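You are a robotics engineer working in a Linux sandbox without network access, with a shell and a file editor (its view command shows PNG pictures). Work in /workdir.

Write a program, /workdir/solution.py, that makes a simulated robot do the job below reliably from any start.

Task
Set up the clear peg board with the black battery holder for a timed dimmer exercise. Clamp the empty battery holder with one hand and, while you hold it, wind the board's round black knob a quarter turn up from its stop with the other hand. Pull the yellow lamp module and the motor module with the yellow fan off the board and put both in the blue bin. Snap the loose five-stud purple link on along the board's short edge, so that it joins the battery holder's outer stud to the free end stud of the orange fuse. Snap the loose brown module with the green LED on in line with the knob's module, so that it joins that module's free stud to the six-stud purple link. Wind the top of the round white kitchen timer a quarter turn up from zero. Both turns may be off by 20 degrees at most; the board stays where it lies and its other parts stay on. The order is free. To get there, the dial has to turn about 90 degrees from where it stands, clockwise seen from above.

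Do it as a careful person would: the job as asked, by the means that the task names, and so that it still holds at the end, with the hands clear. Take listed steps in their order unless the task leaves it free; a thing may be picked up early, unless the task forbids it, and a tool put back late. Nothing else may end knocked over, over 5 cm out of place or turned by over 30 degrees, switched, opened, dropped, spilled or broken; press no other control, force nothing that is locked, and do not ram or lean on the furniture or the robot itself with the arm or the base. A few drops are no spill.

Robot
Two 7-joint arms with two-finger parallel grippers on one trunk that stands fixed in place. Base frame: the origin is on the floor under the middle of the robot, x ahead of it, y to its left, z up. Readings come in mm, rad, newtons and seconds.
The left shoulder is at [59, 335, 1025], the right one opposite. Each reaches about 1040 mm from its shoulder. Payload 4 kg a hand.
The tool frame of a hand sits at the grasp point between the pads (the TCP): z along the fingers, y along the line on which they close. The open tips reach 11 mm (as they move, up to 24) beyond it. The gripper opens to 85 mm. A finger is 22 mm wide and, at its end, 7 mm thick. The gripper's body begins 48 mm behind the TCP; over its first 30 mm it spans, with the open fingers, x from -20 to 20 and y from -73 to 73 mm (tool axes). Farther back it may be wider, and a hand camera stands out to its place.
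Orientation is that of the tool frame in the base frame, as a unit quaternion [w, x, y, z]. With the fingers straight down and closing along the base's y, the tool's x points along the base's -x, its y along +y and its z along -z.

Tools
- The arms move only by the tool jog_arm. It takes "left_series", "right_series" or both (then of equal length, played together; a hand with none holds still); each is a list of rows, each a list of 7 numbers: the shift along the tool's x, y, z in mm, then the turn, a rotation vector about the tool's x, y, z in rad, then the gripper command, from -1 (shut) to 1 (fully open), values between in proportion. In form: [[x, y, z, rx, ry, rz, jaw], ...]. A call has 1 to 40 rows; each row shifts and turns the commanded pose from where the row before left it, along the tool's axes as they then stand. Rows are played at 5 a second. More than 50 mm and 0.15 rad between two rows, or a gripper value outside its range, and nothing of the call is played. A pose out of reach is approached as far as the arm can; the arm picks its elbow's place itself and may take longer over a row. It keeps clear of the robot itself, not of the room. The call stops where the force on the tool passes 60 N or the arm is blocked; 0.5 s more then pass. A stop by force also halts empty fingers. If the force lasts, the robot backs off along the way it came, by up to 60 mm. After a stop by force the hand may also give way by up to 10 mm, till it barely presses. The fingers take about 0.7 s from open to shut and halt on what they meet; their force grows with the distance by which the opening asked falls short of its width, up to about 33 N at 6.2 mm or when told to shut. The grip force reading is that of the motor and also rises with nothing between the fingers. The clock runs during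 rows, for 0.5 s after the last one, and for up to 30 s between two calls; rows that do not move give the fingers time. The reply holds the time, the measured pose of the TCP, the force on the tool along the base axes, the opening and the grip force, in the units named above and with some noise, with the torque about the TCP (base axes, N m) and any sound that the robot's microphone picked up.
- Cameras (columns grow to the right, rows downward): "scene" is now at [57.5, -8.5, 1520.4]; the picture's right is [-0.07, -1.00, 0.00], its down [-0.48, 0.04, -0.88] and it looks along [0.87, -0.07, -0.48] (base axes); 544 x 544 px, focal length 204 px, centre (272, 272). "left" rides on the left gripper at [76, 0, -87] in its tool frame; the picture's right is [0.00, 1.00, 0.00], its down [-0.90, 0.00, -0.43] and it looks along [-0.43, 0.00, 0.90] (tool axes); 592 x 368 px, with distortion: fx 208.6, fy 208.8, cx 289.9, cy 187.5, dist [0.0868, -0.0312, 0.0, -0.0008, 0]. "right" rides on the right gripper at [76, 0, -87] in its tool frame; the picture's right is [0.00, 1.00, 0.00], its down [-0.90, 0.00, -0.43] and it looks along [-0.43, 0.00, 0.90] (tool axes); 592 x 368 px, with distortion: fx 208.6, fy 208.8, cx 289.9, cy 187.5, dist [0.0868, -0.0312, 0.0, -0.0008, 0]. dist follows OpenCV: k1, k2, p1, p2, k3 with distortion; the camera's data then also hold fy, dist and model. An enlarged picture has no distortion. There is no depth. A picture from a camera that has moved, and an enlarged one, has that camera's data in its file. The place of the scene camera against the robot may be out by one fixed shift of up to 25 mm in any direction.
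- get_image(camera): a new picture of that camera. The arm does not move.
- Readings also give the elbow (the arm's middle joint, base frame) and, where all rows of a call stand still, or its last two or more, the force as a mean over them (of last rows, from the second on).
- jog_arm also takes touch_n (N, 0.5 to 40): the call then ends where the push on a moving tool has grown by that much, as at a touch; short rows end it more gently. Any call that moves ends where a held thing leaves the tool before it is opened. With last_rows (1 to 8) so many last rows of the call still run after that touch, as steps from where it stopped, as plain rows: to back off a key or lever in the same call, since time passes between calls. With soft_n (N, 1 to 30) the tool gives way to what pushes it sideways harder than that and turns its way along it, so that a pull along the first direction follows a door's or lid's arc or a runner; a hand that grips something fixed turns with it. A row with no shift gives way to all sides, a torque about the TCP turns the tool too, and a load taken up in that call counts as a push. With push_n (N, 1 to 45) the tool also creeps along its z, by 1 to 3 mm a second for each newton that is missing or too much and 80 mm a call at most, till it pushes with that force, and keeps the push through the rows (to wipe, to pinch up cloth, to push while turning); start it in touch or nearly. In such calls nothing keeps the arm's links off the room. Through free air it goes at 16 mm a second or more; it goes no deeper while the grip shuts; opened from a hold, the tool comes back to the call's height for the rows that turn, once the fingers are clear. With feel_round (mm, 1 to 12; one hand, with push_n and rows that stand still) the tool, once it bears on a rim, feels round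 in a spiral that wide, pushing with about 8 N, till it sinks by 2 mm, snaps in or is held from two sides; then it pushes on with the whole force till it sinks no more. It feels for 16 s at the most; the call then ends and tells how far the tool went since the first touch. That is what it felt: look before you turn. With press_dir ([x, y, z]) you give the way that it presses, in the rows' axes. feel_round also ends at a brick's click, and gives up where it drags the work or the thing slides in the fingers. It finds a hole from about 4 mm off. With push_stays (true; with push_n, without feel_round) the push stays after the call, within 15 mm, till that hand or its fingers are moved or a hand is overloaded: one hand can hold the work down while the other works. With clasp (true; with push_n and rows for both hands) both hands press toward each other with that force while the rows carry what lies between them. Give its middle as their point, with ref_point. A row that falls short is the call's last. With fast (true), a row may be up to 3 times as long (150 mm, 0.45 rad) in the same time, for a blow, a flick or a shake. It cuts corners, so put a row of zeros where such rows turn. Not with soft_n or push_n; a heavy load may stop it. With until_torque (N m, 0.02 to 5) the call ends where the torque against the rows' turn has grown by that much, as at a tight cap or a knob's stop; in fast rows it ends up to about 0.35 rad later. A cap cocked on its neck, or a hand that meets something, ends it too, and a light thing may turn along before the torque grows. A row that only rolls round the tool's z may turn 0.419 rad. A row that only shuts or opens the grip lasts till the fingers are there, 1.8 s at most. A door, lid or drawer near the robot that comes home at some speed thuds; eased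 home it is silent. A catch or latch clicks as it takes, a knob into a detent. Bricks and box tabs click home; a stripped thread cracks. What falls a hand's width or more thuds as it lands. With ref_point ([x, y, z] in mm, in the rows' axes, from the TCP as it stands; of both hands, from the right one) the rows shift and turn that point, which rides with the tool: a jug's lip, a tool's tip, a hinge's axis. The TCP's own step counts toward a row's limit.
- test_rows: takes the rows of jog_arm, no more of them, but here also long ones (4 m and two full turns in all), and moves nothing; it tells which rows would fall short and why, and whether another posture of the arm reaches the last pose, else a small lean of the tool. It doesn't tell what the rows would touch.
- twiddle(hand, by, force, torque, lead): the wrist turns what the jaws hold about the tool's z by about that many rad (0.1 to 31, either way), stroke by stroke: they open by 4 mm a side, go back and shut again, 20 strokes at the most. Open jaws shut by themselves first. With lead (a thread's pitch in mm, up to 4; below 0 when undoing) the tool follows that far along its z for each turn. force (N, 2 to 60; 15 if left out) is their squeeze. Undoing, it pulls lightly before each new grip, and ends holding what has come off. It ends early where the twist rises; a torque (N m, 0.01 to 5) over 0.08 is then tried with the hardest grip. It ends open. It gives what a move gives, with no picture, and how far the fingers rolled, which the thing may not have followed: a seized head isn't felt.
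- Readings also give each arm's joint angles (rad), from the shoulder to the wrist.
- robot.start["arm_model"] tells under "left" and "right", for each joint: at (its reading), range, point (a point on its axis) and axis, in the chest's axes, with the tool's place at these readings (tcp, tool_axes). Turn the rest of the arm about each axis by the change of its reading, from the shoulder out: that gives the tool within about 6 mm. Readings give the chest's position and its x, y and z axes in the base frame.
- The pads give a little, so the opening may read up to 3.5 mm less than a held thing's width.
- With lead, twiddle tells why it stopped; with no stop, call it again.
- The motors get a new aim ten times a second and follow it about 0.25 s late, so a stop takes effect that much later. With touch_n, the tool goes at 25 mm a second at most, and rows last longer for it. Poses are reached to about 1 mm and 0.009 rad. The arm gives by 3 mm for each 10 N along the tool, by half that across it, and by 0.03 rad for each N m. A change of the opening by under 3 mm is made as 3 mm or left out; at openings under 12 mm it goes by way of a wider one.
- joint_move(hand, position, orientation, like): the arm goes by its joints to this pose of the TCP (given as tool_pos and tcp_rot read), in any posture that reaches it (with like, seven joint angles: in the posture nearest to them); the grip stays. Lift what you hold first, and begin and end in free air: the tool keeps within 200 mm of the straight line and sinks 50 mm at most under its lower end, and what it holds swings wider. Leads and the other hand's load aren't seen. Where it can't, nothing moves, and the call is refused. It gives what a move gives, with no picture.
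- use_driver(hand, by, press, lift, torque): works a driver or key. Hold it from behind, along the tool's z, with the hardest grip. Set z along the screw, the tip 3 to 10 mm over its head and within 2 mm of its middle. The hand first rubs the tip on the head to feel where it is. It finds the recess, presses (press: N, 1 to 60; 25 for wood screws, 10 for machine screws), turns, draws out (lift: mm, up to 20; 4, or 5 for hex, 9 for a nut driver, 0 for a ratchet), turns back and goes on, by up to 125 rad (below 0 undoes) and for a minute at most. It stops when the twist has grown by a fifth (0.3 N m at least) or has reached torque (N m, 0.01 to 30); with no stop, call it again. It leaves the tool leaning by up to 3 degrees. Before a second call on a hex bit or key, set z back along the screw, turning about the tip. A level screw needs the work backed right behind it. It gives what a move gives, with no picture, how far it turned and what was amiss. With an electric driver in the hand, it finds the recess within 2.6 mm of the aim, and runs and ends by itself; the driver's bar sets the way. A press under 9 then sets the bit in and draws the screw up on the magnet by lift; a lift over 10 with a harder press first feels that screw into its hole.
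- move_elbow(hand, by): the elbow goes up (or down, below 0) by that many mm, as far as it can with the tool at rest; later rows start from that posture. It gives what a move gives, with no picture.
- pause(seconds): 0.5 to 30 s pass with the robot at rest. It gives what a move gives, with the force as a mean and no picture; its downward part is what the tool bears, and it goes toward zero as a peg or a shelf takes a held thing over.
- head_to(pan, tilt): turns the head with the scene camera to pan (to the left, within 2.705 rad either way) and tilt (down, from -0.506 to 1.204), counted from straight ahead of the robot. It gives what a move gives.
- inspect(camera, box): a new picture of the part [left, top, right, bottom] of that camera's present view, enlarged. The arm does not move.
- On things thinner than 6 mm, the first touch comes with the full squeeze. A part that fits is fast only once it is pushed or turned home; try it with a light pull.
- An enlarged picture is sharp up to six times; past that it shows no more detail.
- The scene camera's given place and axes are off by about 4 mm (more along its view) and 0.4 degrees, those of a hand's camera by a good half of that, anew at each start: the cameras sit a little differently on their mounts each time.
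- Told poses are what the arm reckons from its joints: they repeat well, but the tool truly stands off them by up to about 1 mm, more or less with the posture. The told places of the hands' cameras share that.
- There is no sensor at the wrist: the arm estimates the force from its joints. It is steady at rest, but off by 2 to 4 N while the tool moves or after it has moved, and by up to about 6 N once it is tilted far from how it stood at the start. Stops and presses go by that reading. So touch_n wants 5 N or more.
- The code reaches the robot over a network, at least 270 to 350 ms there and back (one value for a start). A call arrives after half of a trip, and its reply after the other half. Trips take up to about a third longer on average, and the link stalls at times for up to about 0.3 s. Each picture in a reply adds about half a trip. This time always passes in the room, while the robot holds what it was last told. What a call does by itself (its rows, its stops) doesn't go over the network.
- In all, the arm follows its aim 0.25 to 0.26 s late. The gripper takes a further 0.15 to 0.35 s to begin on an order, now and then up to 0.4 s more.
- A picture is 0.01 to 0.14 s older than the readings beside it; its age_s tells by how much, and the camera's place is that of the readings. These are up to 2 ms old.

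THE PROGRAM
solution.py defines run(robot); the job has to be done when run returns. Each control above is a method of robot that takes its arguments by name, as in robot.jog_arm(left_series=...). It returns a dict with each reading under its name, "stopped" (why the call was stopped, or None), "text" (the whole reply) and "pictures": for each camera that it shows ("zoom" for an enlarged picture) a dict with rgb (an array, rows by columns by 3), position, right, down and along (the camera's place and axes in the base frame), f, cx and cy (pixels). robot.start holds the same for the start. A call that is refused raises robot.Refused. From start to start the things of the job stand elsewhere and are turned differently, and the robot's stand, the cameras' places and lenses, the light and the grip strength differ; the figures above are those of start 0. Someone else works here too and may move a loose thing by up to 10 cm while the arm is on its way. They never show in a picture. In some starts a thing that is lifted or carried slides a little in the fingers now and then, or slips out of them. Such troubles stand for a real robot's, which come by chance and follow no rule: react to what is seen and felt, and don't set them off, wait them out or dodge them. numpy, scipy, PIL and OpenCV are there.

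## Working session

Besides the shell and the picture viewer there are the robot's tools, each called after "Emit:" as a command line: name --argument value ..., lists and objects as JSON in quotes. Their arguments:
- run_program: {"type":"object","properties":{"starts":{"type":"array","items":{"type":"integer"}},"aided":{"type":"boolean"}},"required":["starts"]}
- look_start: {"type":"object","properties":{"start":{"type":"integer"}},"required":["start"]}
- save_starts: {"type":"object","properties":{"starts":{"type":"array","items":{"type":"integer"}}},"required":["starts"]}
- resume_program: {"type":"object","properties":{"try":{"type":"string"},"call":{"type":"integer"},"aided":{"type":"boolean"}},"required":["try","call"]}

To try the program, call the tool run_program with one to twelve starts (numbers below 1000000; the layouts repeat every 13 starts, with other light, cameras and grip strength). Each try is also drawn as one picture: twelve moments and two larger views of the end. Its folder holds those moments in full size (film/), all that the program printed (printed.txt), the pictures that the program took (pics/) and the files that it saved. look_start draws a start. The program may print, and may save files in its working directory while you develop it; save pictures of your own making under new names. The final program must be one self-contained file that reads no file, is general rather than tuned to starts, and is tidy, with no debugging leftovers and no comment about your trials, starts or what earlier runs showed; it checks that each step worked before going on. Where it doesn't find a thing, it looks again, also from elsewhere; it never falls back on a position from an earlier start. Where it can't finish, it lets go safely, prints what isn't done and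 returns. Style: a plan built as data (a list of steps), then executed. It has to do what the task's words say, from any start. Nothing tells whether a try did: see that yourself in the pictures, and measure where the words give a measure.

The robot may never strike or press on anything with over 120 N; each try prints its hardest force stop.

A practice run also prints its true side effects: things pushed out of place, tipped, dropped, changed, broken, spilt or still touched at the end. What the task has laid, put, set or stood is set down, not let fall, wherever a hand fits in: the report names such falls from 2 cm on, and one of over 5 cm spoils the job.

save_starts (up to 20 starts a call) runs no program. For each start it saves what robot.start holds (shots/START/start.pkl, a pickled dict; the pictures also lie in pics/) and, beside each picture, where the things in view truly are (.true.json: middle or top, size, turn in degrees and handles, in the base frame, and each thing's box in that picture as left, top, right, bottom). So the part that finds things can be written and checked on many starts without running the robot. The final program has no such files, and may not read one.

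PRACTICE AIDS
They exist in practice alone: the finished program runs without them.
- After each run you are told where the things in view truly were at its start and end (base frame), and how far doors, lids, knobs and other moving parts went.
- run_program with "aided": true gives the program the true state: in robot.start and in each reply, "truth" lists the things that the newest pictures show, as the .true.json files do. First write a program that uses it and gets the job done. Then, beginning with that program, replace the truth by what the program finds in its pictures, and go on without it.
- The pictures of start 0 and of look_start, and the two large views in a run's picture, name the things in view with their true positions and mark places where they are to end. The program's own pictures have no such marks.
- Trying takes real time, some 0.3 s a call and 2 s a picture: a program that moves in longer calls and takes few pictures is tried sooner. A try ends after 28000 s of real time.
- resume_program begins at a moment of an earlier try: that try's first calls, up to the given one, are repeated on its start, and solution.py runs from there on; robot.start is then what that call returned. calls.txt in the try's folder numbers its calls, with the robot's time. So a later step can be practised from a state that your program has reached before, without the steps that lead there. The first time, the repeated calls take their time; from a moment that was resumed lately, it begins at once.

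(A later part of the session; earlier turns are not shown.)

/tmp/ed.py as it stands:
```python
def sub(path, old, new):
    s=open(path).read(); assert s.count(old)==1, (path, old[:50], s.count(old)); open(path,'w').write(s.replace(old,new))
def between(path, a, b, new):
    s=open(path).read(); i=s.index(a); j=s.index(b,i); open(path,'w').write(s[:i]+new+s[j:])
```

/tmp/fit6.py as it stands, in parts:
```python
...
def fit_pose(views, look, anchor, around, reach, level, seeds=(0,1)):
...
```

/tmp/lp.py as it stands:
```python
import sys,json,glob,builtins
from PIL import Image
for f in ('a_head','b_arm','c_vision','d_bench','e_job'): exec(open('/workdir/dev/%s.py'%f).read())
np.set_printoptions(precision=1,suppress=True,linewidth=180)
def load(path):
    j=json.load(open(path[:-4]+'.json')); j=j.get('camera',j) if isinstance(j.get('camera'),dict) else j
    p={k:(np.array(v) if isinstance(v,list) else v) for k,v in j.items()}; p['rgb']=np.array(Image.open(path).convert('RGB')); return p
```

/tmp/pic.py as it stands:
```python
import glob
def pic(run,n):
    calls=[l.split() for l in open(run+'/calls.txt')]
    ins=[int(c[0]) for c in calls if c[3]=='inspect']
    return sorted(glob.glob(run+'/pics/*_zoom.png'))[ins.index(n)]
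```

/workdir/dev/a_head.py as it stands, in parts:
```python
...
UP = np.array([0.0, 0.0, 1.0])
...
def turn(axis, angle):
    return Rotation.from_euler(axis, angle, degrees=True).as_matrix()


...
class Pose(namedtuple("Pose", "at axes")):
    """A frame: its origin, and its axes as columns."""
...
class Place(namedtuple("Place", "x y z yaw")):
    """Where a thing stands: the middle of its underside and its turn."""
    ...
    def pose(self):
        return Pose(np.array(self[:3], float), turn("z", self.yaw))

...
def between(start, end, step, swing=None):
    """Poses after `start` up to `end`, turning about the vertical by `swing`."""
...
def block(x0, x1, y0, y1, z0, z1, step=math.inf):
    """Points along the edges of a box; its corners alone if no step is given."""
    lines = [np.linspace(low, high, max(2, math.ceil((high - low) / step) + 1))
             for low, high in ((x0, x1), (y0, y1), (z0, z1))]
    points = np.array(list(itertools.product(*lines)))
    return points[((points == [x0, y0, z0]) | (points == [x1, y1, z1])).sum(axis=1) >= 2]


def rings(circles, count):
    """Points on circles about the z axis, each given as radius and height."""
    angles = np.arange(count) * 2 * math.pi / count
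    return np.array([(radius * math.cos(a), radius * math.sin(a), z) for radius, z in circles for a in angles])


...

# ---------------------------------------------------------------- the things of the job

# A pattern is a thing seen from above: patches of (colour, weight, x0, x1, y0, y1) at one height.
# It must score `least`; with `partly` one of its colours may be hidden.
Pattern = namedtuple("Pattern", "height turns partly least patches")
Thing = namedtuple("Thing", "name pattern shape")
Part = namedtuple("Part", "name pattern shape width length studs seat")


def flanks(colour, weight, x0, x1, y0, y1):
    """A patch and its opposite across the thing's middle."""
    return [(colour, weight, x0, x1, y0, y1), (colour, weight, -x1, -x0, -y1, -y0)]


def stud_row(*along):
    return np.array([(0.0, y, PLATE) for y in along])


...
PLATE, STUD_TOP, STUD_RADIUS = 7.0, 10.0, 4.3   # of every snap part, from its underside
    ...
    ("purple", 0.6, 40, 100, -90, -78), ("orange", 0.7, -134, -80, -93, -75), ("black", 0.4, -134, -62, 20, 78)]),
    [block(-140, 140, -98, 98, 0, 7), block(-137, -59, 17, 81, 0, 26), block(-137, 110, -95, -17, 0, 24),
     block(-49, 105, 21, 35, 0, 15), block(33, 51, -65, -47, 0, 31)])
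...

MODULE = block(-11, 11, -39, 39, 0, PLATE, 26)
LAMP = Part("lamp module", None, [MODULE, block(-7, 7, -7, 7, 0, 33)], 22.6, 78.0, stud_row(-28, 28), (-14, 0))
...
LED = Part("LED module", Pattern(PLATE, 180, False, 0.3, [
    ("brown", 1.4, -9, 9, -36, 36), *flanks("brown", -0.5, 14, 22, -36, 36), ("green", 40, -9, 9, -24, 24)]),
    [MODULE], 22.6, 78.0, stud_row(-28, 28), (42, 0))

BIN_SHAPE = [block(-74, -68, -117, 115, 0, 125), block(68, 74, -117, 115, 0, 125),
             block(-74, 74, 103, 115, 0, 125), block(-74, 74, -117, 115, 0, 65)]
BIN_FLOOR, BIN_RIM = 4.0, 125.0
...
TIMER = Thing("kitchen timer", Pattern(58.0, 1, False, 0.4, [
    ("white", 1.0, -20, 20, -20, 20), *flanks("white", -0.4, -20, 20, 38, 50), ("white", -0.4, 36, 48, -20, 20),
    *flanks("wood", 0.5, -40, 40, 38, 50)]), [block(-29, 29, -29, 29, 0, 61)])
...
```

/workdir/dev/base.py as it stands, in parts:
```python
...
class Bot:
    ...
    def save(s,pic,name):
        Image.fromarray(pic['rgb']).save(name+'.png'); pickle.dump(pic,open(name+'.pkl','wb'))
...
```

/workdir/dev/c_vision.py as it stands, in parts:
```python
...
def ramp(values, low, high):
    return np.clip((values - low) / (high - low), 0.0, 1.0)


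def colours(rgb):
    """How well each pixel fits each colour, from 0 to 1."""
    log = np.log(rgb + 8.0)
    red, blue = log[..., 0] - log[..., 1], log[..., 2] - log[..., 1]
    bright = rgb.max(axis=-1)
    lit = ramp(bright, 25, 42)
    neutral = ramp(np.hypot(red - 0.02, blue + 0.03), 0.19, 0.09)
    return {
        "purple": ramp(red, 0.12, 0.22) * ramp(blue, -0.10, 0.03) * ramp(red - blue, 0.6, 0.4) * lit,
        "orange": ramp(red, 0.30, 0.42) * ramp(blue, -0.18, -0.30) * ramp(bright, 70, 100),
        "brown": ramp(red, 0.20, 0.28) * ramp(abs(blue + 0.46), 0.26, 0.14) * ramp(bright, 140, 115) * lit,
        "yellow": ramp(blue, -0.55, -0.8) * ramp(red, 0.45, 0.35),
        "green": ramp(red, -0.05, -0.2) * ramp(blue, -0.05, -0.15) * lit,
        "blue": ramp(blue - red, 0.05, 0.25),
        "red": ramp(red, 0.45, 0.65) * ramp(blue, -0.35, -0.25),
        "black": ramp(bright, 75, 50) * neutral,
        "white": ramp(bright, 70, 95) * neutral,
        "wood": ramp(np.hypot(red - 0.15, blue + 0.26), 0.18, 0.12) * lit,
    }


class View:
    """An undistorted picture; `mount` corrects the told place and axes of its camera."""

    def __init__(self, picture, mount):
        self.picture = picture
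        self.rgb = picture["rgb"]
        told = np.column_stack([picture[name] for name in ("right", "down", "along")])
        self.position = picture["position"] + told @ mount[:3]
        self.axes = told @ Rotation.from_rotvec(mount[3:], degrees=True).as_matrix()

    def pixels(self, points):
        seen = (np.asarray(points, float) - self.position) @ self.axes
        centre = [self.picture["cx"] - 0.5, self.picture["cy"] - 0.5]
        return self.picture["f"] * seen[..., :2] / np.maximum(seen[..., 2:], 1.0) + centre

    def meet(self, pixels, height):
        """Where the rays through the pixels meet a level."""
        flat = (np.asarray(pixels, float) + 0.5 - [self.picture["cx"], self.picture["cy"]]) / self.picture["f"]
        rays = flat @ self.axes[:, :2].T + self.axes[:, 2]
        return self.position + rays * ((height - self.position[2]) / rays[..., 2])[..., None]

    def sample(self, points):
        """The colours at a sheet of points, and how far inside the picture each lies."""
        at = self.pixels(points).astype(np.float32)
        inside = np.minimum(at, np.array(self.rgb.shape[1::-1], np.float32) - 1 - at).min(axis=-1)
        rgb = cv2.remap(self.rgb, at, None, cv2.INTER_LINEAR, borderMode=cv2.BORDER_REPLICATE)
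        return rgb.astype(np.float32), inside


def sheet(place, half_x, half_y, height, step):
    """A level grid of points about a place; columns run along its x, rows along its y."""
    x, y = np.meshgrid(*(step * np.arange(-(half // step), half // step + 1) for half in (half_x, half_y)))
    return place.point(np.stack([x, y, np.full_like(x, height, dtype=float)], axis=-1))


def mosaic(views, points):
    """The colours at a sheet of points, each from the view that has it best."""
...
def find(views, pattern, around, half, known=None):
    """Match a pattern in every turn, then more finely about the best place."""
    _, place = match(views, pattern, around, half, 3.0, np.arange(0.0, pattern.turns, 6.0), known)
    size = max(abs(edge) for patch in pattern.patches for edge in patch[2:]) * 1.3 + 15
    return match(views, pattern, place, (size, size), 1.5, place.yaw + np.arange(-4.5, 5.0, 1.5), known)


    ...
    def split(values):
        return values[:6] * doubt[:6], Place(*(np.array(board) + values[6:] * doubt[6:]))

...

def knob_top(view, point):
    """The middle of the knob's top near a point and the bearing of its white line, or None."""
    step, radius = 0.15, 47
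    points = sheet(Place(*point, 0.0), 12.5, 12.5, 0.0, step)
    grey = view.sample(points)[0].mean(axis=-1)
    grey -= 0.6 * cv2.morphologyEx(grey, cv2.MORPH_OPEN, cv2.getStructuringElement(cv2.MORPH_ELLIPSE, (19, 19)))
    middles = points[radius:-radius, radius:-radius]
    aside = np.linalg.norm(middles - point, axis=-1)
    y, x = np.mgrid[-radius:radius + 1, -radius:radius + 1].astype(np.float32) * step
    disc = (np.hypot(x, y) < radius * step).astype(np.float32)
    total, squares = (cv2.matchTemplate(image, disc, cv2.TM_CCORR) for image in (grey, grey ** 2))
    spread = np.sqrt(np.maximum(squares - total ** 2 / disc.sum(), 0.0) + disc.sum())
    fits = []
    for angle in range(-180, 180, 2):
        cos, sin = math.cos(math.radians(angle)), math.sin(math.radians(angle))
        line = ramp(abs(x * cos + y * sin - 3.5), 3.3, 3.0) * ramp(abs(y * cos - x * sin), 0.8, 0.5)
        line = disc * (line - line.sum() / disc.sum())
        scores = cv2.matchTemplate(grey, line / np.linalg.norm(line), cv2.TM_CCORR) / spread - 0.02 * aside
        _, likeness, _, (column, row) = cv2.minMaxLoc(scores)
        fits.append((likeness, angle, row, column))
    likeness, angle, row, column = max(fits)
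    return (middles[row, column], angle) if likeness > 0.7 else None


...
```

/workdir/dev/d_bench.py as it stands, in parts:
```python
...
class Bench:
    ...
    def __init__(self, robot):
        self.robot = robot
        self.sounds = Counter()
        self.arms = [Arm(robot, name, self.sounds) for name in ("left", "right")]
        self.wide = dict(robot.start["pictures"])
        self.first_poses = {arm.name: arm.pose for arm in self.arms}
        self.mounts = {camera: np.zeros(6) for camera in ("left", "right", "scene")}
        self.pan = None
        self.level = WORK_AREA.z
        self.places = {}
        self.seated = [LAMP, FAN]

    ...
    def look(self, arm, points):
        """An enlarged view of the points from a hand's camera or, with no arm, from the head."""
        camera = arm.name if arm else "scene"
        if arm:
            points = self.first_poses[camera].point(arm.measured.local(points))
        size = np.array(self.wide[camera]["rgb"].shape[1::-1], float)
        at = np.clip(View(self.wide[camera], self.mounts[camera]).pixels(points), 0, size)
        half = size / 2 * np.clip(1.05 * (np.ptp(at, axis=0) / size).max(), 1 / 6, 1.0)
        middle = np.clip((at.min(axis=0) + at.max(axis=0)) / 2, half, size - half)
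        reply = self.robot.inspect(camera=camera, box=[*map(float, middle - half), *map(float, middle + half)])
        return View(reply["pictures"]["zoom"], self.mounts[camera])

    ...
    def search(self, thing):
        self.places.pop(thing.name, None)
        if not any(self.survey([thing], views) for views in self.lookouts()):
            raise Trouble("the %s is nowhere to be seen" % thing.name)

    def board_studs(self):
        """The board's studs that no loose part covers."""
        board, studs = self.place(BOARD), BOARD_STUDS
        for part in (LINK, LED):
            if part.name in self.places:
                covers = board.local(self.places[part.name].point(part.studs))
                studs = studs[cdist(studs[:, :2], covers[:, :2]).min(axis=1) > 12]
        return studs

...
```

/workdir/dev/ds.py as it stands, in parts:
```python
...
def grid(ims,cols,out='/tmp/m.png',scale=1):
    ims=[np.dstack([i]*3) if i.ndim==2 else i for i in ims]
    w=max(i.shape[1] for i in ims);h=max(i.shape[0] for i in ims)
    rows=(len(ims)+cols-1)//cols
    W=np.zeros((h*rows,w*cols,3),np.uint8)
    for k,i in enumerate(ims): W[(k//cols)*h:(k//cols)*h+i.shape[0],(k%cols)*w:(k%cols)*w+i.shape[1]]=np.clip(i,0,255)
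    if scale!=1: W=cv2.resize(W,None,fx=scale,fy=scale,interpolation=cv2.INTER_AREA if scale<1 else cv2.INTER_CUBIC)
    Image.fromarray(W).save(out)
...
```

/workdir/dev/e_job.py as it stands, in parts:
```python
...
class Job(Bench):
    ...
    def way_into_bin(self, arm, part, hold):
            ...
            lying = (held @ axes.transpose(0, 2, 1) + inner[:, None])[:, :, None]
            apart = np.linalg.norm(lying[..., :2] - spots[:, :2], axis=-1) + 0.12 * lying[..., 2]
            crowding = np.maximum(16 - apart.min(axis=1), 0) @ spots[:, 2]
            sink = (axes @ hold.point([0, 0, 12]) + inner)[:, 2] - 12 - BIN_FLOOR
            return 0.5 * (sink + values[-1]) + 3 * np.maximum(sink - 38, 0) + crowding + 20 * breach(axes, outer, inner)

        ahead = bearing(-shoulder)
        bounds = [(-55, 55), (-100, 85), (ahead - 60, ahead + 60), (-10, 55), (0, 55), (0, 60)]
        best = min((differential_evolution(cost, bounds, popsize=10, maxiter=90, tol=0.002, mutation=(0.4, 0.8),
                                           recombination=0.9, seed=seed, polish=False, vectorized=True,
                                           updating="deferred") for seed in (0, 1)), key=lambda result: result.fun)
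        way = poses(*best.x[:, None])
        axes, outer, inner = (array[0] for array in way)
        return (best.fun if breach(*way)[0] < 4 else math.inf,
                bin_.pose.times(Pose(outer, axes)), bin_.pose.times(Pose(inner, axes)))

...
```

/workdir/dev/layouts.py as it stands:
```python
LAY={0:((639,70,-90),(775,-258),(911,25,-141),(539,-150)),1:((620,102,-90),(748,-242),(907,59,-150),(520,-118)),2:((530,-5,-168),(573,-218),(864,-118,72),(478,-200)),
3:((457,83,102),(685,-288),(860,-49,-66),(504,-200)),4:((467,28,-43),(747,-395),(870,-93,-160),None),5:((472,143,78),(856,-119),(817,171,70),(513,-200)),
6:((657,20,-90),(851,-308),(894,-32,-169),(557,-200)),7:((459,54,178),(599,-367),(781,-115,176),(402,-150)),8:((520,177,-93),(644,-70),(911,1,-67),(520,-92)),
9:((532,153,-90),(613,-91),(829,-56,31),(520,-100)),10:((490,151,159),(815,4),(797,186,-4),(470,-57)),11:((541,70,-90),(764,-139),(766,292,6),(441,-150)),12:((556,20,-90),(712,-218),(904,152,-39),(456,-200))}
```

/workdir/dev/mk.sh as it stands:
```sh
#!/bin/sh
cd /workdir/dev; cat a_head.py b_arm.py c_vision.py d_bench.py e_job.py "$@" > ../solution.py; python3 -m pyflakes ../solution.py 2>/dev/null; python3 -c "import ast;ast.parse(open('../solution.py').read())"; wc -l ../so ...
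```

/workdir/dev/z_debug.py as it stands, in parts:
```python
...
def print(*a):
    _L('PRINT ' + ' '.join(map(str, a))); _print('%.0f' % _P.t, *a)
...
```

View /tmp/a.png

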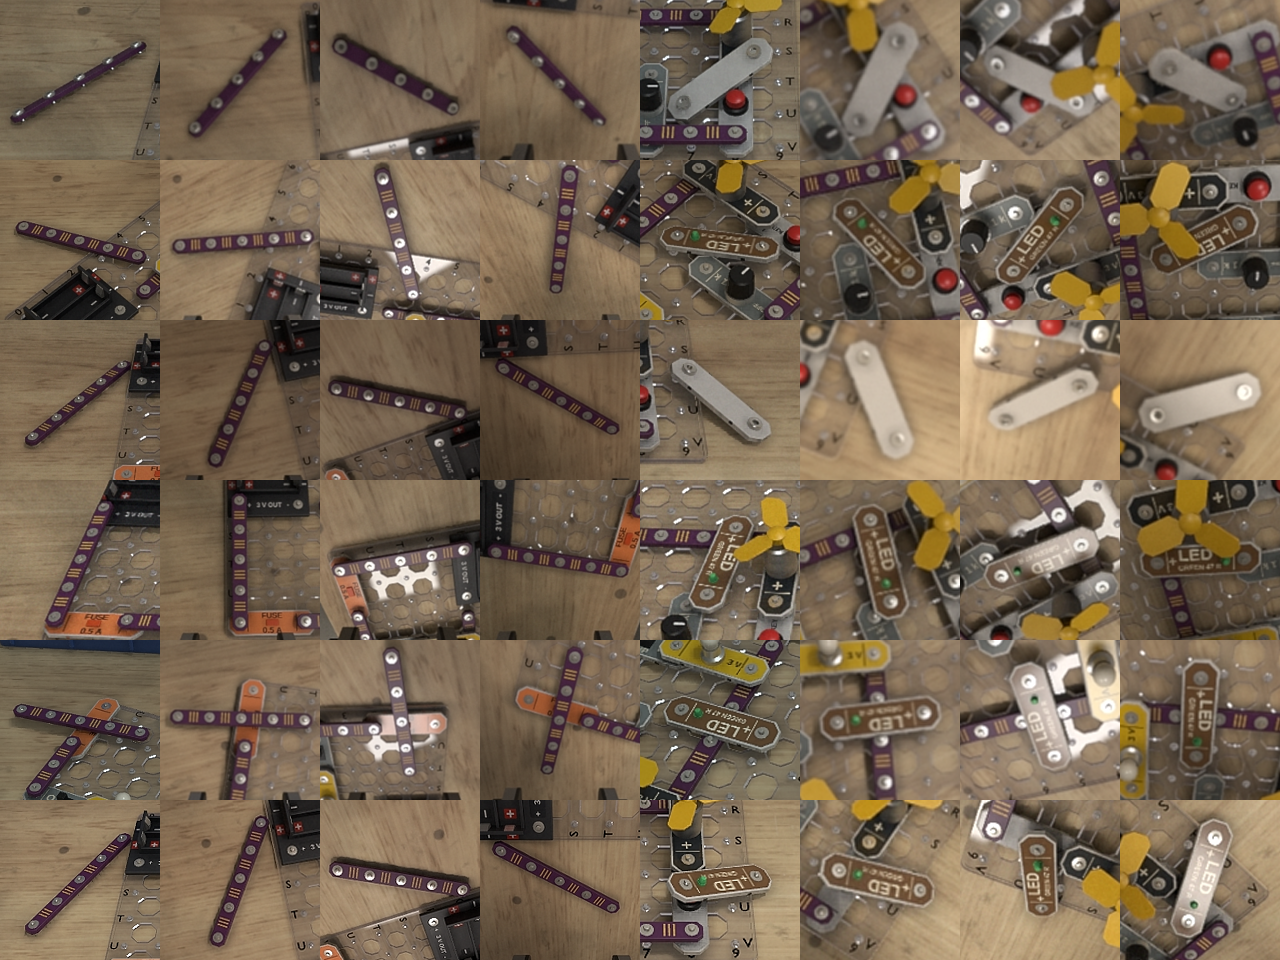

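```bash
cd /workdir/runs; cat > /tmp/q6.py <<'E'
exec(open('/tmp/lp.py').read()); exec(open('/tmp/pic.py').read()); import re
for r in sorted(glob.glob('05[012]_*')):
    out=[]; prev=''
    for l in open(r+'/log.txt'):
        m=re.search(r'^ *(\d+).*MEASURE (.) blue bin ok \[(.*?)\]',l)
        if m:
            b=Place(*map(float,m.group(3).split())); v=View(load(pic(r,int(m.group(1)))),np.zeros(6))
            floor = sheet(b, 56.0, 96.0, BIN_FLOOR + 7, 8.0); rgb, inside = v.sample(floor); fits = colours(rgb)
            taken = (fits["blue"] < 0.2) & (rgb.max(axis=-1) > 40) & (inside > 0)
            out.append('%s%d/%d'%(m.group(2),taken.sum(),(fits['yellow'][taken]>0.5).sum()))
        if '== put' in l: out.append('|')
    print(r[9:],int(r[9:])%13,' '.join(out))
E
python3 /tmp/q6.py
cat > /tmp/q7.py <<'E'
exec(open('/tmp/lp.py').read()); exec(open('/tmp/pic.py').read()); exec(open('/workdir/dev/layouts.py').read())
ims=[]
for r in ('054_start1','054_start10','054_start4','054_start8'):
    k=int(r[9:])%13; V=[View(load(pic(r,n)),np.zeros(6)) for n in range(32,38)]
    c=LAY[k][3] or (531,-250)
    sc,pl=find(V,LED.pattern,Place(*c,899.5,0),(90,90))
    pts=sheet(pl._replace(yaw=0),50,50,7,0.4); rgb,_=mosaic(V,pts); f=colours(rgb)
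    print(r,round(sc,2),np.array(pl),rgb[125-40:125-30,120:130].mean((0,1)))
    ims.append(np.vstack([rgb,np.dstack([f['brown'],f['green'],f['green']*0])*255]).astype(np.uint8))
Image.fromarray(np.hstack(ims)).save('/tmp/a.png')
E
python3 /tmp/q7.py
```

```text
39 0 | l45/0 l61/5 l54/9 | l53/10 l114/5 l85/4 l66/11
40 1 | l38/0 l49/5 l50/6 | l48/7 l70/5 l63/21
41 2 | r34/0 r85/14 r60/8 | r58/7 r82/5 r70/12
42 3 | r40/0 l75/18 l57/11 | r65/7 r51/8 r100/29
43 4 | r42/0 l75/8 l51/10 | r64/9 l89/5 l71/19
44 5 | l32/0 l38/3 l58/7 | l56/9 l77/9 l86/24
45 6 | r25/0 l66/0 l55/9 | r42/11 l99/7 l57/6
46 7 | r32/0 r74/20 r63/7 | r62/8 r81/4 r95/28
47 8 | r54/0 l111/5 l57/8 | l55/8 r77/11 r93/16
48 9 | r25/0 r70/15 r51/8 | r49/8 r70/7 r88/30
49 10 | l46/0 l64/15 l72/9 | l79/7 l74/14 l107/29
50 11 | l32/0 l57/16 l59/15 | l53/11 l51/10 l83/24
51 12 | l18/0 r109/1 r46/0 | l36/0 l107/4 l52/6
1004 3 | r40/0 r62/9 r71/10 | r64/10 l102/7 l86/11
101 10 | l28/0 l43/11 l50/6 | l47/8 l62/9 l82/28
130007 7 | r30/0 r54/12 r53/11 | r54/9 r69/2 r92/30
20011 4 | r29/0 l95/4 l52/6 | r56/9 r119/4 r84/12
237 3 | r51/0 r72/18 r72/11 | r75/11 r74/11 r63/11
3571 9 | r9/0 r56/16 r35/9 | r34/9 r55/9 r42/16
500321 3 | r38/0 r54/8 r58/8 | r56/10 r72/3 r74/14
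58 6 | r26/0 l70/13 l57/11 | r52/12 l84/4 l75/15
64422 7 | r26/0 r60/14 r57/9 | r56/10 r81/5 r88/27
7783 9 | r27/0 r73/21 r51/8 | r54/9 r68/9 r81/30
054_start1 0.18 [ 506.5 -109.   899.5   -3. ] [113.   97.3  77.3]
054_start10 0.21 [480.5 -58.5 899.5  -3. ] [108.4  92.6  71.8]
054_start4 0.58 [ 537.  -260.5  899.5    0. ] [110.2  90.5  68.1]
054_start8 0.34 [509.5 -75.5 899.5  -1.5] [143.5 122.1  98.4]
```

View /tmp/a.png

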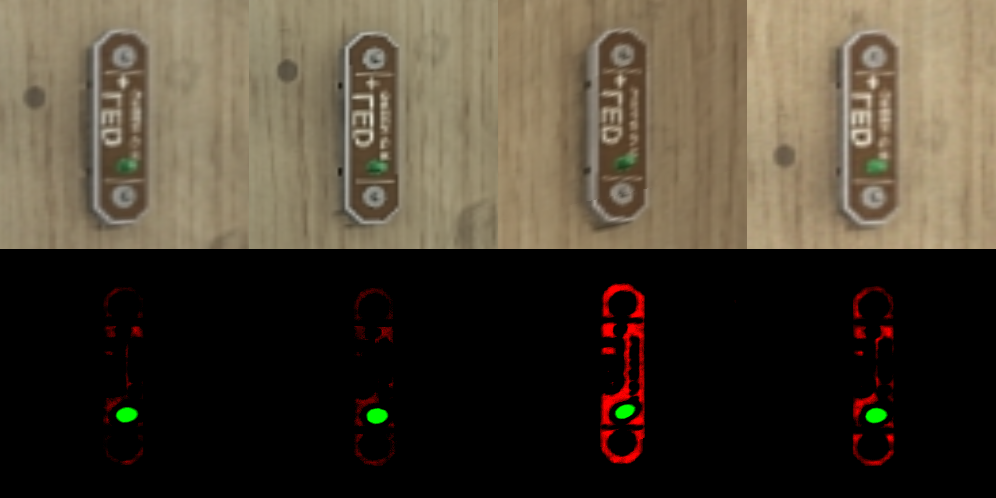

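```bash
cd /workdir/runs; cat > /tmp/q8.py <<'E'
exec(open('/tmp/lp.py').read()); exec(open('/tmp/pic.py').read()); exec(open('/workdir/dev/layouts.py').read())
def rb(rgb):
    l=np.log(np.asarray(rgb,float)+8); return np.stack([l[...,0]-l[...,1],l[...,2]-l[...,1]],-1)
np.set_printoptions(precision=2)
for r in sorted(glob.glob('05[0-4]_*'))[::1]:
    k=int(r[9:])%13
    calls=[l.split() for l in open(r+'/calls.txt')]; ins=[int(c[0]) for c in calls if c[3]=='inspect']
    V=[View(load(pic(r,n)),np.zeros(6)) for n in ins[:6]]
    rgb,ok=mosaic(V,sheet(Place(600,0,900,0),200,350,0,6.0)); wood=np.median(rgb[ok],axis=0)
    sc,t=find(V,TIMER.pattern,Place(*LAY[k][1],899.5,0),(90,90)); w=np.median(mosaic(V,sheet(t,12,12,60,2.0))[0].reshape(-1,3),axis=0)
    sc,l=find(V,LED.pattern,Place(*(LAY[k][3] or (531,-250)),899.5,0),(90,90)); b=mosaic(V,sheet(l,7,36,7,1.0))[0].reshape(-1,3); b=b[np.argsort(b[:,2])[:len(b)//4]].mean(0)
    hands=[]
    for n in ins[6:12:3]:
        v=load(pic(r,n))['rgb'].reshape(-1,3); hands.append(rb(np.median(v,axis=0)))
    print('%-7s'%r[9:],'wood',rb(wood),int(wood.max()),'wood-white',rb(wood)-rb(w),'brown-wood',rb(b)-rb(wood),'%.2f'%(b.max()/wood.max()),'score %.2f'%sc,'hands',*hands)
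E
python3 /tmp/q8.py | awk '!s[$1]++'
```

```text
39      wood [ 0.16 -0.23] 129 wood-white [ 0.13 -0.18] brown-wood [ 0.07 -0.13] 0.69 score 0.54 hands [ 0.13 -0.19] [ 0.18 -0.22]
40      wood [ 0.17 -0.25] 141 wood-white [ 0.13 -0.18] brown-wood [ 0.09 -0.12] 0.69 score 0.69 hands [ 0.14 -0.22] [ 0.14 -0.23]
41      wood [ 0.12 -0.23] 137 wood-white [ 0.12 -0.19] brown-wood [ 0.09 -0.11] 0.69 score 0.52 hands [ 0.13 -0.2 ] [ 0.13 -0.22]
42      wood [ 0.19 -0.24] 138 wood-white [ 0.13 -0.19] brown-wood [ 0.12 -0.15] 0.68 score 0.81 hands [ 0.14 -0.23] [ 0.1  -0.18]
43      wood [ 0.16 -0.22] 138 wood-white [ 0.13 -0.18] brown-wood [ 0.08 -0.13] 0.63 score 0.68 hands [ 0.11 -0.2 ] [ 0.12 -0.2 ]
44      wood [ 0.18 -0.26] 149 wood-white [ 0.12 -0.19] brown-wood [ 0.11 -0.12] 0.68 score 0.73 hands [ 0.19 -0.22] [ 0.12 -0.21]
45      wood [ 0.12 -0.21] 139 wood-white [ 0.13 -0.19] brown-wood [ 0.07 -0.1 ] 0.69 score 0.24 hands [ 0.15 -0.24] [ 0.13 -0.2 ]
46      wood [ 0.12 -0.21] 147 wood-white [ 0.12 -0.19] brown-wood [ 0.09 -0.11] 0.71 score 0.43 hands [ 0.13 -0.21] [ 0.11 -0.18]
47      wood [ 0.2  -0.25] 150 wood-white [ 0.13 -0.18] brown-wood [ 0.12 -0.17] 0.66 score 0.82 hands [ 0.15 -0.22] [ 0.19 -0.25]
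48      wood [ 0.17 -0.23] 128 wood-white [ 0.12 -0.19] brown-wood [ 0.08 -0.1 ] 0.70 score 0.55 hands [ 0.19 -0.23] [ 0.12 -0.19]
49      wood [ 0.17 -0.2 ] 140 wood-white [ 0.13 -0.18] brown-wood [ 0.1  -0.15] 0.68 score 0.77 hands [ 0.17 -0.2 ] [ 0.13 -0.22]
50      wood [ 0.15 -0.27] 133 wood-white [ 0.12 -0.19] brown-wood [ 0.09 -0.09] 0.72 score 0.56 hands [ 0.18 -0.24] [ 0.14 -0.21]
51      wood [ 0.18 -0.25] 136 wood-white [ 0.13 -0.19] brown-wood [ 0.11 -0.13] 0.69 score 0.80 hands [ 0.14 -0.22] [ 0.13 -0.19]
1004    wood [ 0.16 -0.26] 146 wood-white [ 0.13 -0.19] brown-wood [ 0.08 -0.1 ] 0.72 score 0.55 hands [ 0.18 -0.26] [ 0.12 -0.21]
101     wood [ 0.14 -0.24] 130 wood-white [ 0.12 -0.19] brown-wood [ 0.07 -0.09] 0.69 score 0.39 hands [ 0.11 -0.19] [ 0.15 -0.26]
130007  wood [ 0.12 -0.22] 125 wood-white [ 0.13 -0.19] brown-wood [ 0.07 -0.1 ] 0.74 score 0.28 hands [ 0.2  -0.25] [ 0.09 -0.2 ]
20011   wood [ 0.16 -0.23] 131 wood-white [ 0.13 -0.19] brown-wood [ 0.07 -0.1 ] 0.68 score 0.49 hands [ 0.1  -0.19] [ 0.08 -0.18]
237     wood [ 0.18 -0.24] 156 wood-white [ 0.12 -0.2 ] brown-wood [ 0.11 -0.13] 0.67 score 0.79 hands [ 0.18 -0.25] [ 0.15 -0.23]
3571    wood [ 0.2  -0.25] 131 wood-white [ 0.13 -0.2 ] brown-wood [ 0.09 -0.1 ] 0.72 score 0.66 hands [ 0.17 -0.23] [ 0.03 -0.14]
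500321  wood [ 0.15 -0.23] 136 wood-white [ 0.13 -0.19] brown-wood [ 0.08 -0.12] 0.67 score 0.69 hands [ 0.16 -0.22] [ 0.12 -0.16]
58      wood [ 0.16 -0.26] 140 wood-white [ 0.13 -0.19] brown-wood [ 0.06 -0.11] 0.67 score 0.51 hands [ 0.12 -0.21] [ 0.15 -0.2 ]
64422   wood [ 0.18 -0.24] 104 wood-white [ 0.13 -0.19] brown-wood [ 0.08 -0.11] 0.73 score 0.77 hands [ 0.19 -0.25] [ 0.11 -0.2 ]
7783    wood [ 0.15 -0.22] 132 wood-white [ 0.14 -0.18] brown-wood [ 0.07 -0.11] 0.72 score 0.43 hands [ 0.16 -0.22] [ 0.1  -0.18]
0       wood [ 0.16 -0.26] 138 wood-white [ 0.12 -0.19] brown-wood [ 0.08 -0.12] 0.71 score 0.63 hands [ 0.11 -0.17] [ 0.13 -0.17]
10      wood [ 0.09 -0.23] 121 wood-white [ 0.12 -0.2 ] brown-wood [ 0.08 -0.11] 0.67 score 0.20 hands [ 0.16 -0.2 ] [ 0.12 -0.22]
12      wood [ 0.17 -0.25] 120 wood-white [ 0.13 -0.2 ] brown-wood [ 0.08 -0.11] 0.71 score 0.66 hands [ 0.17 -0.24] [ 0.16 -0.21]
2       wood [ 0.16 -0.25] 133 wood-white [ 0.13 -0.2 ] brown-wood [ 0.09 -0.1 ] 0.72 score 0.62 hands [ 0.14 -0.22] [ 0.13 -0.2 ]
3       wood [ 0.12 -0.21] 139 wood-white [ 0.13 -0.19] brown-wood [ 0.08 -0.11] 0.69 score 0.39 hands [ 0.17 -0.24] [ 0.15 -0.23]
5       wood [ 0.14 -0.24] 144 wood-white [ 0.13 -0.18] brown-wood [ 0.11 -0.13] 0.66 score 0.61 hands [ 0.14 -0.2 ] [ 0.13 -0.21]
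7       wood [ 0.15 -0.23] 127 wood-white [ 0.13 -0.2 ] brown-wood [ 0.09 -0.12] 0.69 score 0.78 hands [ 0.17 -0.23] [ 0.09 -0.19]
9       wood [ 0.17 -0.23] 130 wood-white [ 0.13 -0.19] brown-wood [ 0.07 -0.11] 0.69 score 0.57 hands [ 0.16 -0.21] [ 0.12 -0.18]
1       wood [ 0.1  -0.21] 123 wood-white [ 0.12 -0.18] brown-wood [ 0.08 -0.1 ] 0.70 score 0.22 hands [ 0.16 -0.21] [ 0.16 -0.2 ]
11      wood [ 0.15 -0.24] 146 wood-white [ 0.13 -0.19] brown-wood [ 0.08 -0.14] 0.65 score 0.68 hands [ 0.18 -0.26] [ 0.15 -0.24]
4       wood [ 0.16 -0.25] 123 wood-white [ 0.12 -0.18] brown-wood [ 0.07 -0.12] 0.67 score 0.56 hands [ 0.16 -0.2 ] [ 0.11 -0.21]
6       wood [ 0.15 -0.24] 129 wood-white [ 0.13 -0.19] brown-wood [ 0.06 -0.1 ] 0.67 score 0.43 hands [ 0.19 -0.23] [ 0.18 -0.25]
8       wood [ 0.14 -0.23] 145 wood-white [ 0.13 -0.19] brown-wood [ 0.06 -0.1 ] 0.70 score 0.34 hands [ 0.16 -0.23] [ 0.13 -0.21]
```

```bash
cd /workdir/dev; cp -r /workdir/dev /workdir/dev_bak6; python3 - <<'E'
exec(open('/tmp/ed.py').read())
A,B,C,D,J='a_head.py','b_arm.py','c_vision.py','d_bench.py','e_job.py'
# ---- models
between(A,'# A pattern is a thing seen','def flanks','''# A pattern is a thing seen from above: patches of (colour, weight, x0, x1, y0, y1) at one height.
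# It must score `least`; with `partly` one of its colours may be hidden.
Pattern = namedtuple("Pattern", "height turns partly least patches")
# A face is a set of points on a part, or several sets for what can spin, that shows from one side or from all.
Face = namedtuple("Face", "colour weight normal points")
Thing = namedtuple("Thing", "name pattern shape")
Part = namedtuple("Part", "name pattern shape faces width studs seat")


''')
sub(A,'''def stud_row(*along):
    return np.array([(0.0, y, PLATE) for y in along])
''','''def grid(xs, ys, zs):
    return np.array(list(itertools.product(xs, ys, zs)), float)


def module_faces(colour, weight):
    """The pale plate of a module with its coloured top."""
    along = range(-30, 31, 10)
    return [Face(colour, weight, UP, grid((-6.5, 6.5), (-33, -27, -20, -14, 14, 20, 27, 33), [PLATE])),
            Face("white", 0.3, UP, grid([0], (-30, -26, 26, 30), [9])),
            Face("white", 0.5, -UP, grid((-8, 0, 8), (-34, -20, -7, 7, 20, 34), [2.5])),
            Face("white", -0.3, -UP, grid((-15, 15), along, [2.5])),
            *[Face("white", 0.4, [side, 0, 0], grid([11 * side], along, [5])) for side in (1, -1)]]
''')
between(A,'''    [block(-140, 140, -98, 98, 0, 7)''','BOARD_STUDS','''    [block(-140, 140, -98, 98, 0, 7), block(-137, -59, 17, 81, 0, 26), block(-49, 105, 21, 35, 0, 15),
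     block(-137, -59, -95, -73, 0, 15), block(-77, -7, -91, -77, 0, 22), block(35, 105, -91, -77, 0, 22),
     *[block(x - 11, x + 11, -95, -17, 0, 15) for x in (-14, 42, 98)],
     *[block(x - 8, x + 8, -65, -47, 0, top) for x, top in ((-14, 22), (42, 31), (98, 24))]])
''')
between(A,'MODULE = block(','BIN_SHAPE =','''MODULE, MODULE_STUDS = block(-11, 11, -39, 39, 0, PLATE, 26), grid([0], (-28, 28), [PLATE])
YELLOW_SPOT = Pattern(20.0, 1, True, 0.12, [
    ("yellow", 1.0, -15, 15, -15, 15), *flanks("yellow", -2, -60, 60, 50, 70), *flanks("yellow", -2, 50, 70, -60, 60)])
BLADES = np.array([np.vstack([grid((8, 15, 22, 28), (-3, 3), [38]) @ turn("z", spin + blade) for blade in (0, 120, 240)])
                   for spin in range(0, 120, 15)])
LAMP = Part("lamp module", YELLOW_SPOT, [MODULE, block(-7, 7, -7, 7, 0, 33)], [
    *module_faces("yellow", 1.4), Face("yellow", -0.4, UP, grid((-13, 13), range(-30, 31, 10), [PLATE])),
    Face("wood", -0.3, None, grid((-2, 2), (-2, 2), (13, 20, 27)))], 22.6, MODULE_STUDS, (-14, 0))
FAN = Part("fan module", YELLOW_SPOT, [MODULE, rings([(30, 40)], 12), block(-10, 10, -10, 10, 0, 38)], [
    *module_faces("black", 0.4), Face("yellow", 1.0, None, BLADES), Face("yellow", -0.6, None, rings([(40, 38)], 16)),
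    Face("wood", -0.3, None, grid((-4, 4), (-4, 4), (13, 20, 26)))], 22.6, MODULE_STUDS, (98, 0))
LINK = Part("five-stud link", Pattern(PLATE, 180, True, 0.3, [
    ("purple", 1.0, -5, 5, -62, 62), *flanks("purple", -0.4, -5, 5, 66, 84), *flanks("purple", -0.4, 12, 20, -62, 62)]),
    [block(-6.5, 6.5, -63, 63, 0, PLATE, 21)], [
        Face("purple", 1.0, None, grid((-4.5, 4.5), (-49, -35, -21, -7, 7, 21, 35, 49), [PLATE])),
        Face("purple", -0.4, None, grid((-11, 11), range(-56, 57, 14), [PLATE])),
        Face("white", 0.4, None, grid((-2, 2), range(-56, 57, 28), [8]))],
    13.3, grid([0], range(-56, 57, 28), [PLATE]), (-126, -28))
LED = Part("LED module", Pattern(PLATE, 180, False, 0.3, [
    ("brown", 1.4, -9, 9, -36, 36), *flanks("brown", -0.5, 14, 22, -36, 36), ("green", 40, -9, 9, -24, 24)]),
    [MODULE], [*module_faces("brown", 1.2), Face("brown", -0.4, UP, grid((-11, 11), range(-30, 31, 10), [PLATE])),
               Face("green", 0.3, UP, grid([0], (-15, 15), [9])[:, None])], 22.6, MODULE_STUDS, (42, 0))

''')
# ---- vision
sub(C,'''"brown": ramp(red, 0.20, 0.28)''','''"brown": ramp(red, 0.18, 0.25)''')
sub(C,'''class View:''','''def white_balance(rgb):
    """Gains for a camera's red, green and blue that give the bench in its picture the usual tint of wood."""
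    wood = rgb[colours(rgb.astype(np.float32))["wood"] > 0.9] + 8.0
    if len(wood) < 2000:
        return np.ones(3)
    return np.exp(np.clip([0.15, 0.0, -0.23] - np.median(np.log(wood / wood[:, [1]]), axis=0), -0.07, 0.07))


class View:''')
sub(C,'''def knob_top(view, point):''','''def fit_pose(views, part, rough):
    """How well a part's faces fit the views, and its pose near a rough place, whichever way up it lies."""
    def blurred(view):
        blur = 1.2 * view.picture["f"] / np.linalg.norm(view.position - rough.pose.at)
        return {name: cv2.GaussianBlur(fit, (0, 0), blur) for name, fit in colours(view.rgb.astype(np.float32)).items()}

    def poses(values):
        axes = Rotation.from_euler("ZXY", values[3:].T, degrees=True).as_matrix()
        return rough.pose.at + values[:3].T - axes @ [0.0, 0.0, 0.6 * height], axes

    def misfit(values):
        at, axes = poses(values)
        score = 0.02 * np.minimum((axes[:, 2] @ part.shape[0].T).min(axis=1) + at[:, 2] - rough.z + 1, 0.0)
        for colour, weight, normal, points in part.faces:
            world = np.einsum("kij,snj->ksni", axes, points.reshape(-1, *points.shape[-2:])) + at[:, None, None]
            fits = []
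            for view, fit in zip(views, maps):
                pixels = view.pixels(world).astype(np.float32).reshape(len(at), -1, 2)
                fit = cv2.remap(fit[colour], pixels, None, cv2.INTER_LINEAR).reshape(world.shape[:3]).mean(axis=2)
                if normal is not None:
                    rays = view.position - at
                    facing = np.sum(axes @ normal * rays, axis=1) / np.linalg.norm(rays, axis=1)
                    fit = (fit - 0.25 * (weight > 0)) * ramp(facing, 0.0, 0.4)[:, None]
                fits.append(fit)
            score += weight * np.mean(fits, axis=0).max(axis=1)
        return -score

    maps, height = [blurred(view) for view in views], np.vstack(part.shape)[:, 2].max()
    best = least_of(misfit, [[(-45, 45), (-45, 45), (0, 60), (-185, 185), (-40, 40), rolls]
                             for rolls in ((-30, 30), (-30, 30), (30, 75), (70, 130), (130, 200))], 25, 150)
    at, axes = poses(best.x[:, None])
    return -best.fun, Pose(at[0], axes[0])


def knob_top(view, point):''')
sub(A,'''# ---------------------------------------------------------------- the things of the job''','''def least_of(cost, searches, crowd, rounds):
    """The best result of several searches for the least cost, each within its own bounds."""
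    return min((differential_evolution(cost, bounds, popsize=crowd, maxiter=rounds, tol=0.002, mutation=(0.4, 0.8),
                                       recombination=0.9, seed=seed, polish=False, vectorized=True, updating="deferred")
                for seed, bounds in enumerate(searches)), key=lambda result: result.fun)


# ---------------------------------------------------------------- the things of the job''')
between(J,'        best = min((differential_evolution','        way = poses(*best','        best = least_of(cost, [bounds] * 2, 10, 90)\n')
sub(D,'''        self.pan = None
''','''        self.gains = {camera: white_balance(picture["rgb"]) for camera, picture in self.wide.items()}
        self.pan = None
''')
sub(D,'''        return View(reply["pictures"]["zoom"], self.mounts[camera])''','''        picture = reply["pictures"]["zoom"]
        return View(dict(picture, rgb=(picture["rgb"] * self.gains[camera]).astype(np.float32)), self.mounts[camera])''')
E
cat > /tmp/q9.py <<'E'
exec(open('/tmp/lp.py').read()); exec(open('/tmp/pic.py').read()); import re
def rb(rgb):
    l=np.log(np.asarray(rgb,float)+8); return np.stack([l[...,0]-l[...,1],l[...,2]-l[...,1]],-1)
np.set_printoptions(precision=2); R={}
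for r in sorted(glob.glob('/workdir/runs/05[0-2]_*')):
    g={c:white_balance(load(r+'/pics/000_%s.png'%c)['rgb']) for c in ('left','right','scene')}
    for l in open(r+'/log.txt'):
        m=re.search(r'^ *(\d+).*MEASURE (.) (kitchen timer|five-stud link|LED module) ok \[(.*?)\]',l)
        if m and float(m.group(4).split()[2])<902:
            p=load(pic(r,int(m.group(1)))); v=View(p,np.zeros(6)); pl=Place(*map(float,m.group(4).split()))
            rgb,ins=v.sample(sheet(pl,60,70,0,3.0)); rgb=rgb[ins>0]; w=np.median(rgb[colours(rgb)['wood']>.5],axis=0)
            c={'l':'left','r':'right'}[m.group(2)]; R.setdefault('hand',[]).append([*rb(w),*rb(w*g[c])])
    calls=[l.split() for l in open(r+'/calls.txt')]; ins=[int(c[0]) for c in calls if c[3]=='inspect']
    V=[View(load(pic(r,n)),np.zeros(6)) for n in ins[:6]]
    rgb,ok=mosaic(V,sheet(Place(600,0,900,0),200,350,0,6.0)); w=np.median(rgb[ok],axis=0); R.setdefault('scene',[]).append([*rb(w),*rb(w*g['scene'])])
np.set_printoptions(precision=3)
for k,v in R.items(): print(k,len(v),np.mean(v,0),np.std(v,0),np.min(v,0),np.max(v,0))
E
ls /workdir/runs/052_start58/pics | head -8; python3 /tmp/q9.py
```

```text
000_left.json
000_left.png
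000_right.json
000_right.png
000_scene.json
000_scene.png
006_scene.json
006_scene.png
hand 166 [ 0.143 -0.217  0.149 -0.209] [0.022 0.023 0.011 0.017] [ 0.073 -0.277  0.128 -0.245] [ 0.223 -0.166  0.179 -0.175]
scene 23 [ 0.16  -0.237  0.155 -0.225] [0.023 0.018 0.004 0.006] [ 0.115 -0.274  0.147 -0.236] [ 0.198 -0.203  0.164 -0.212]
```

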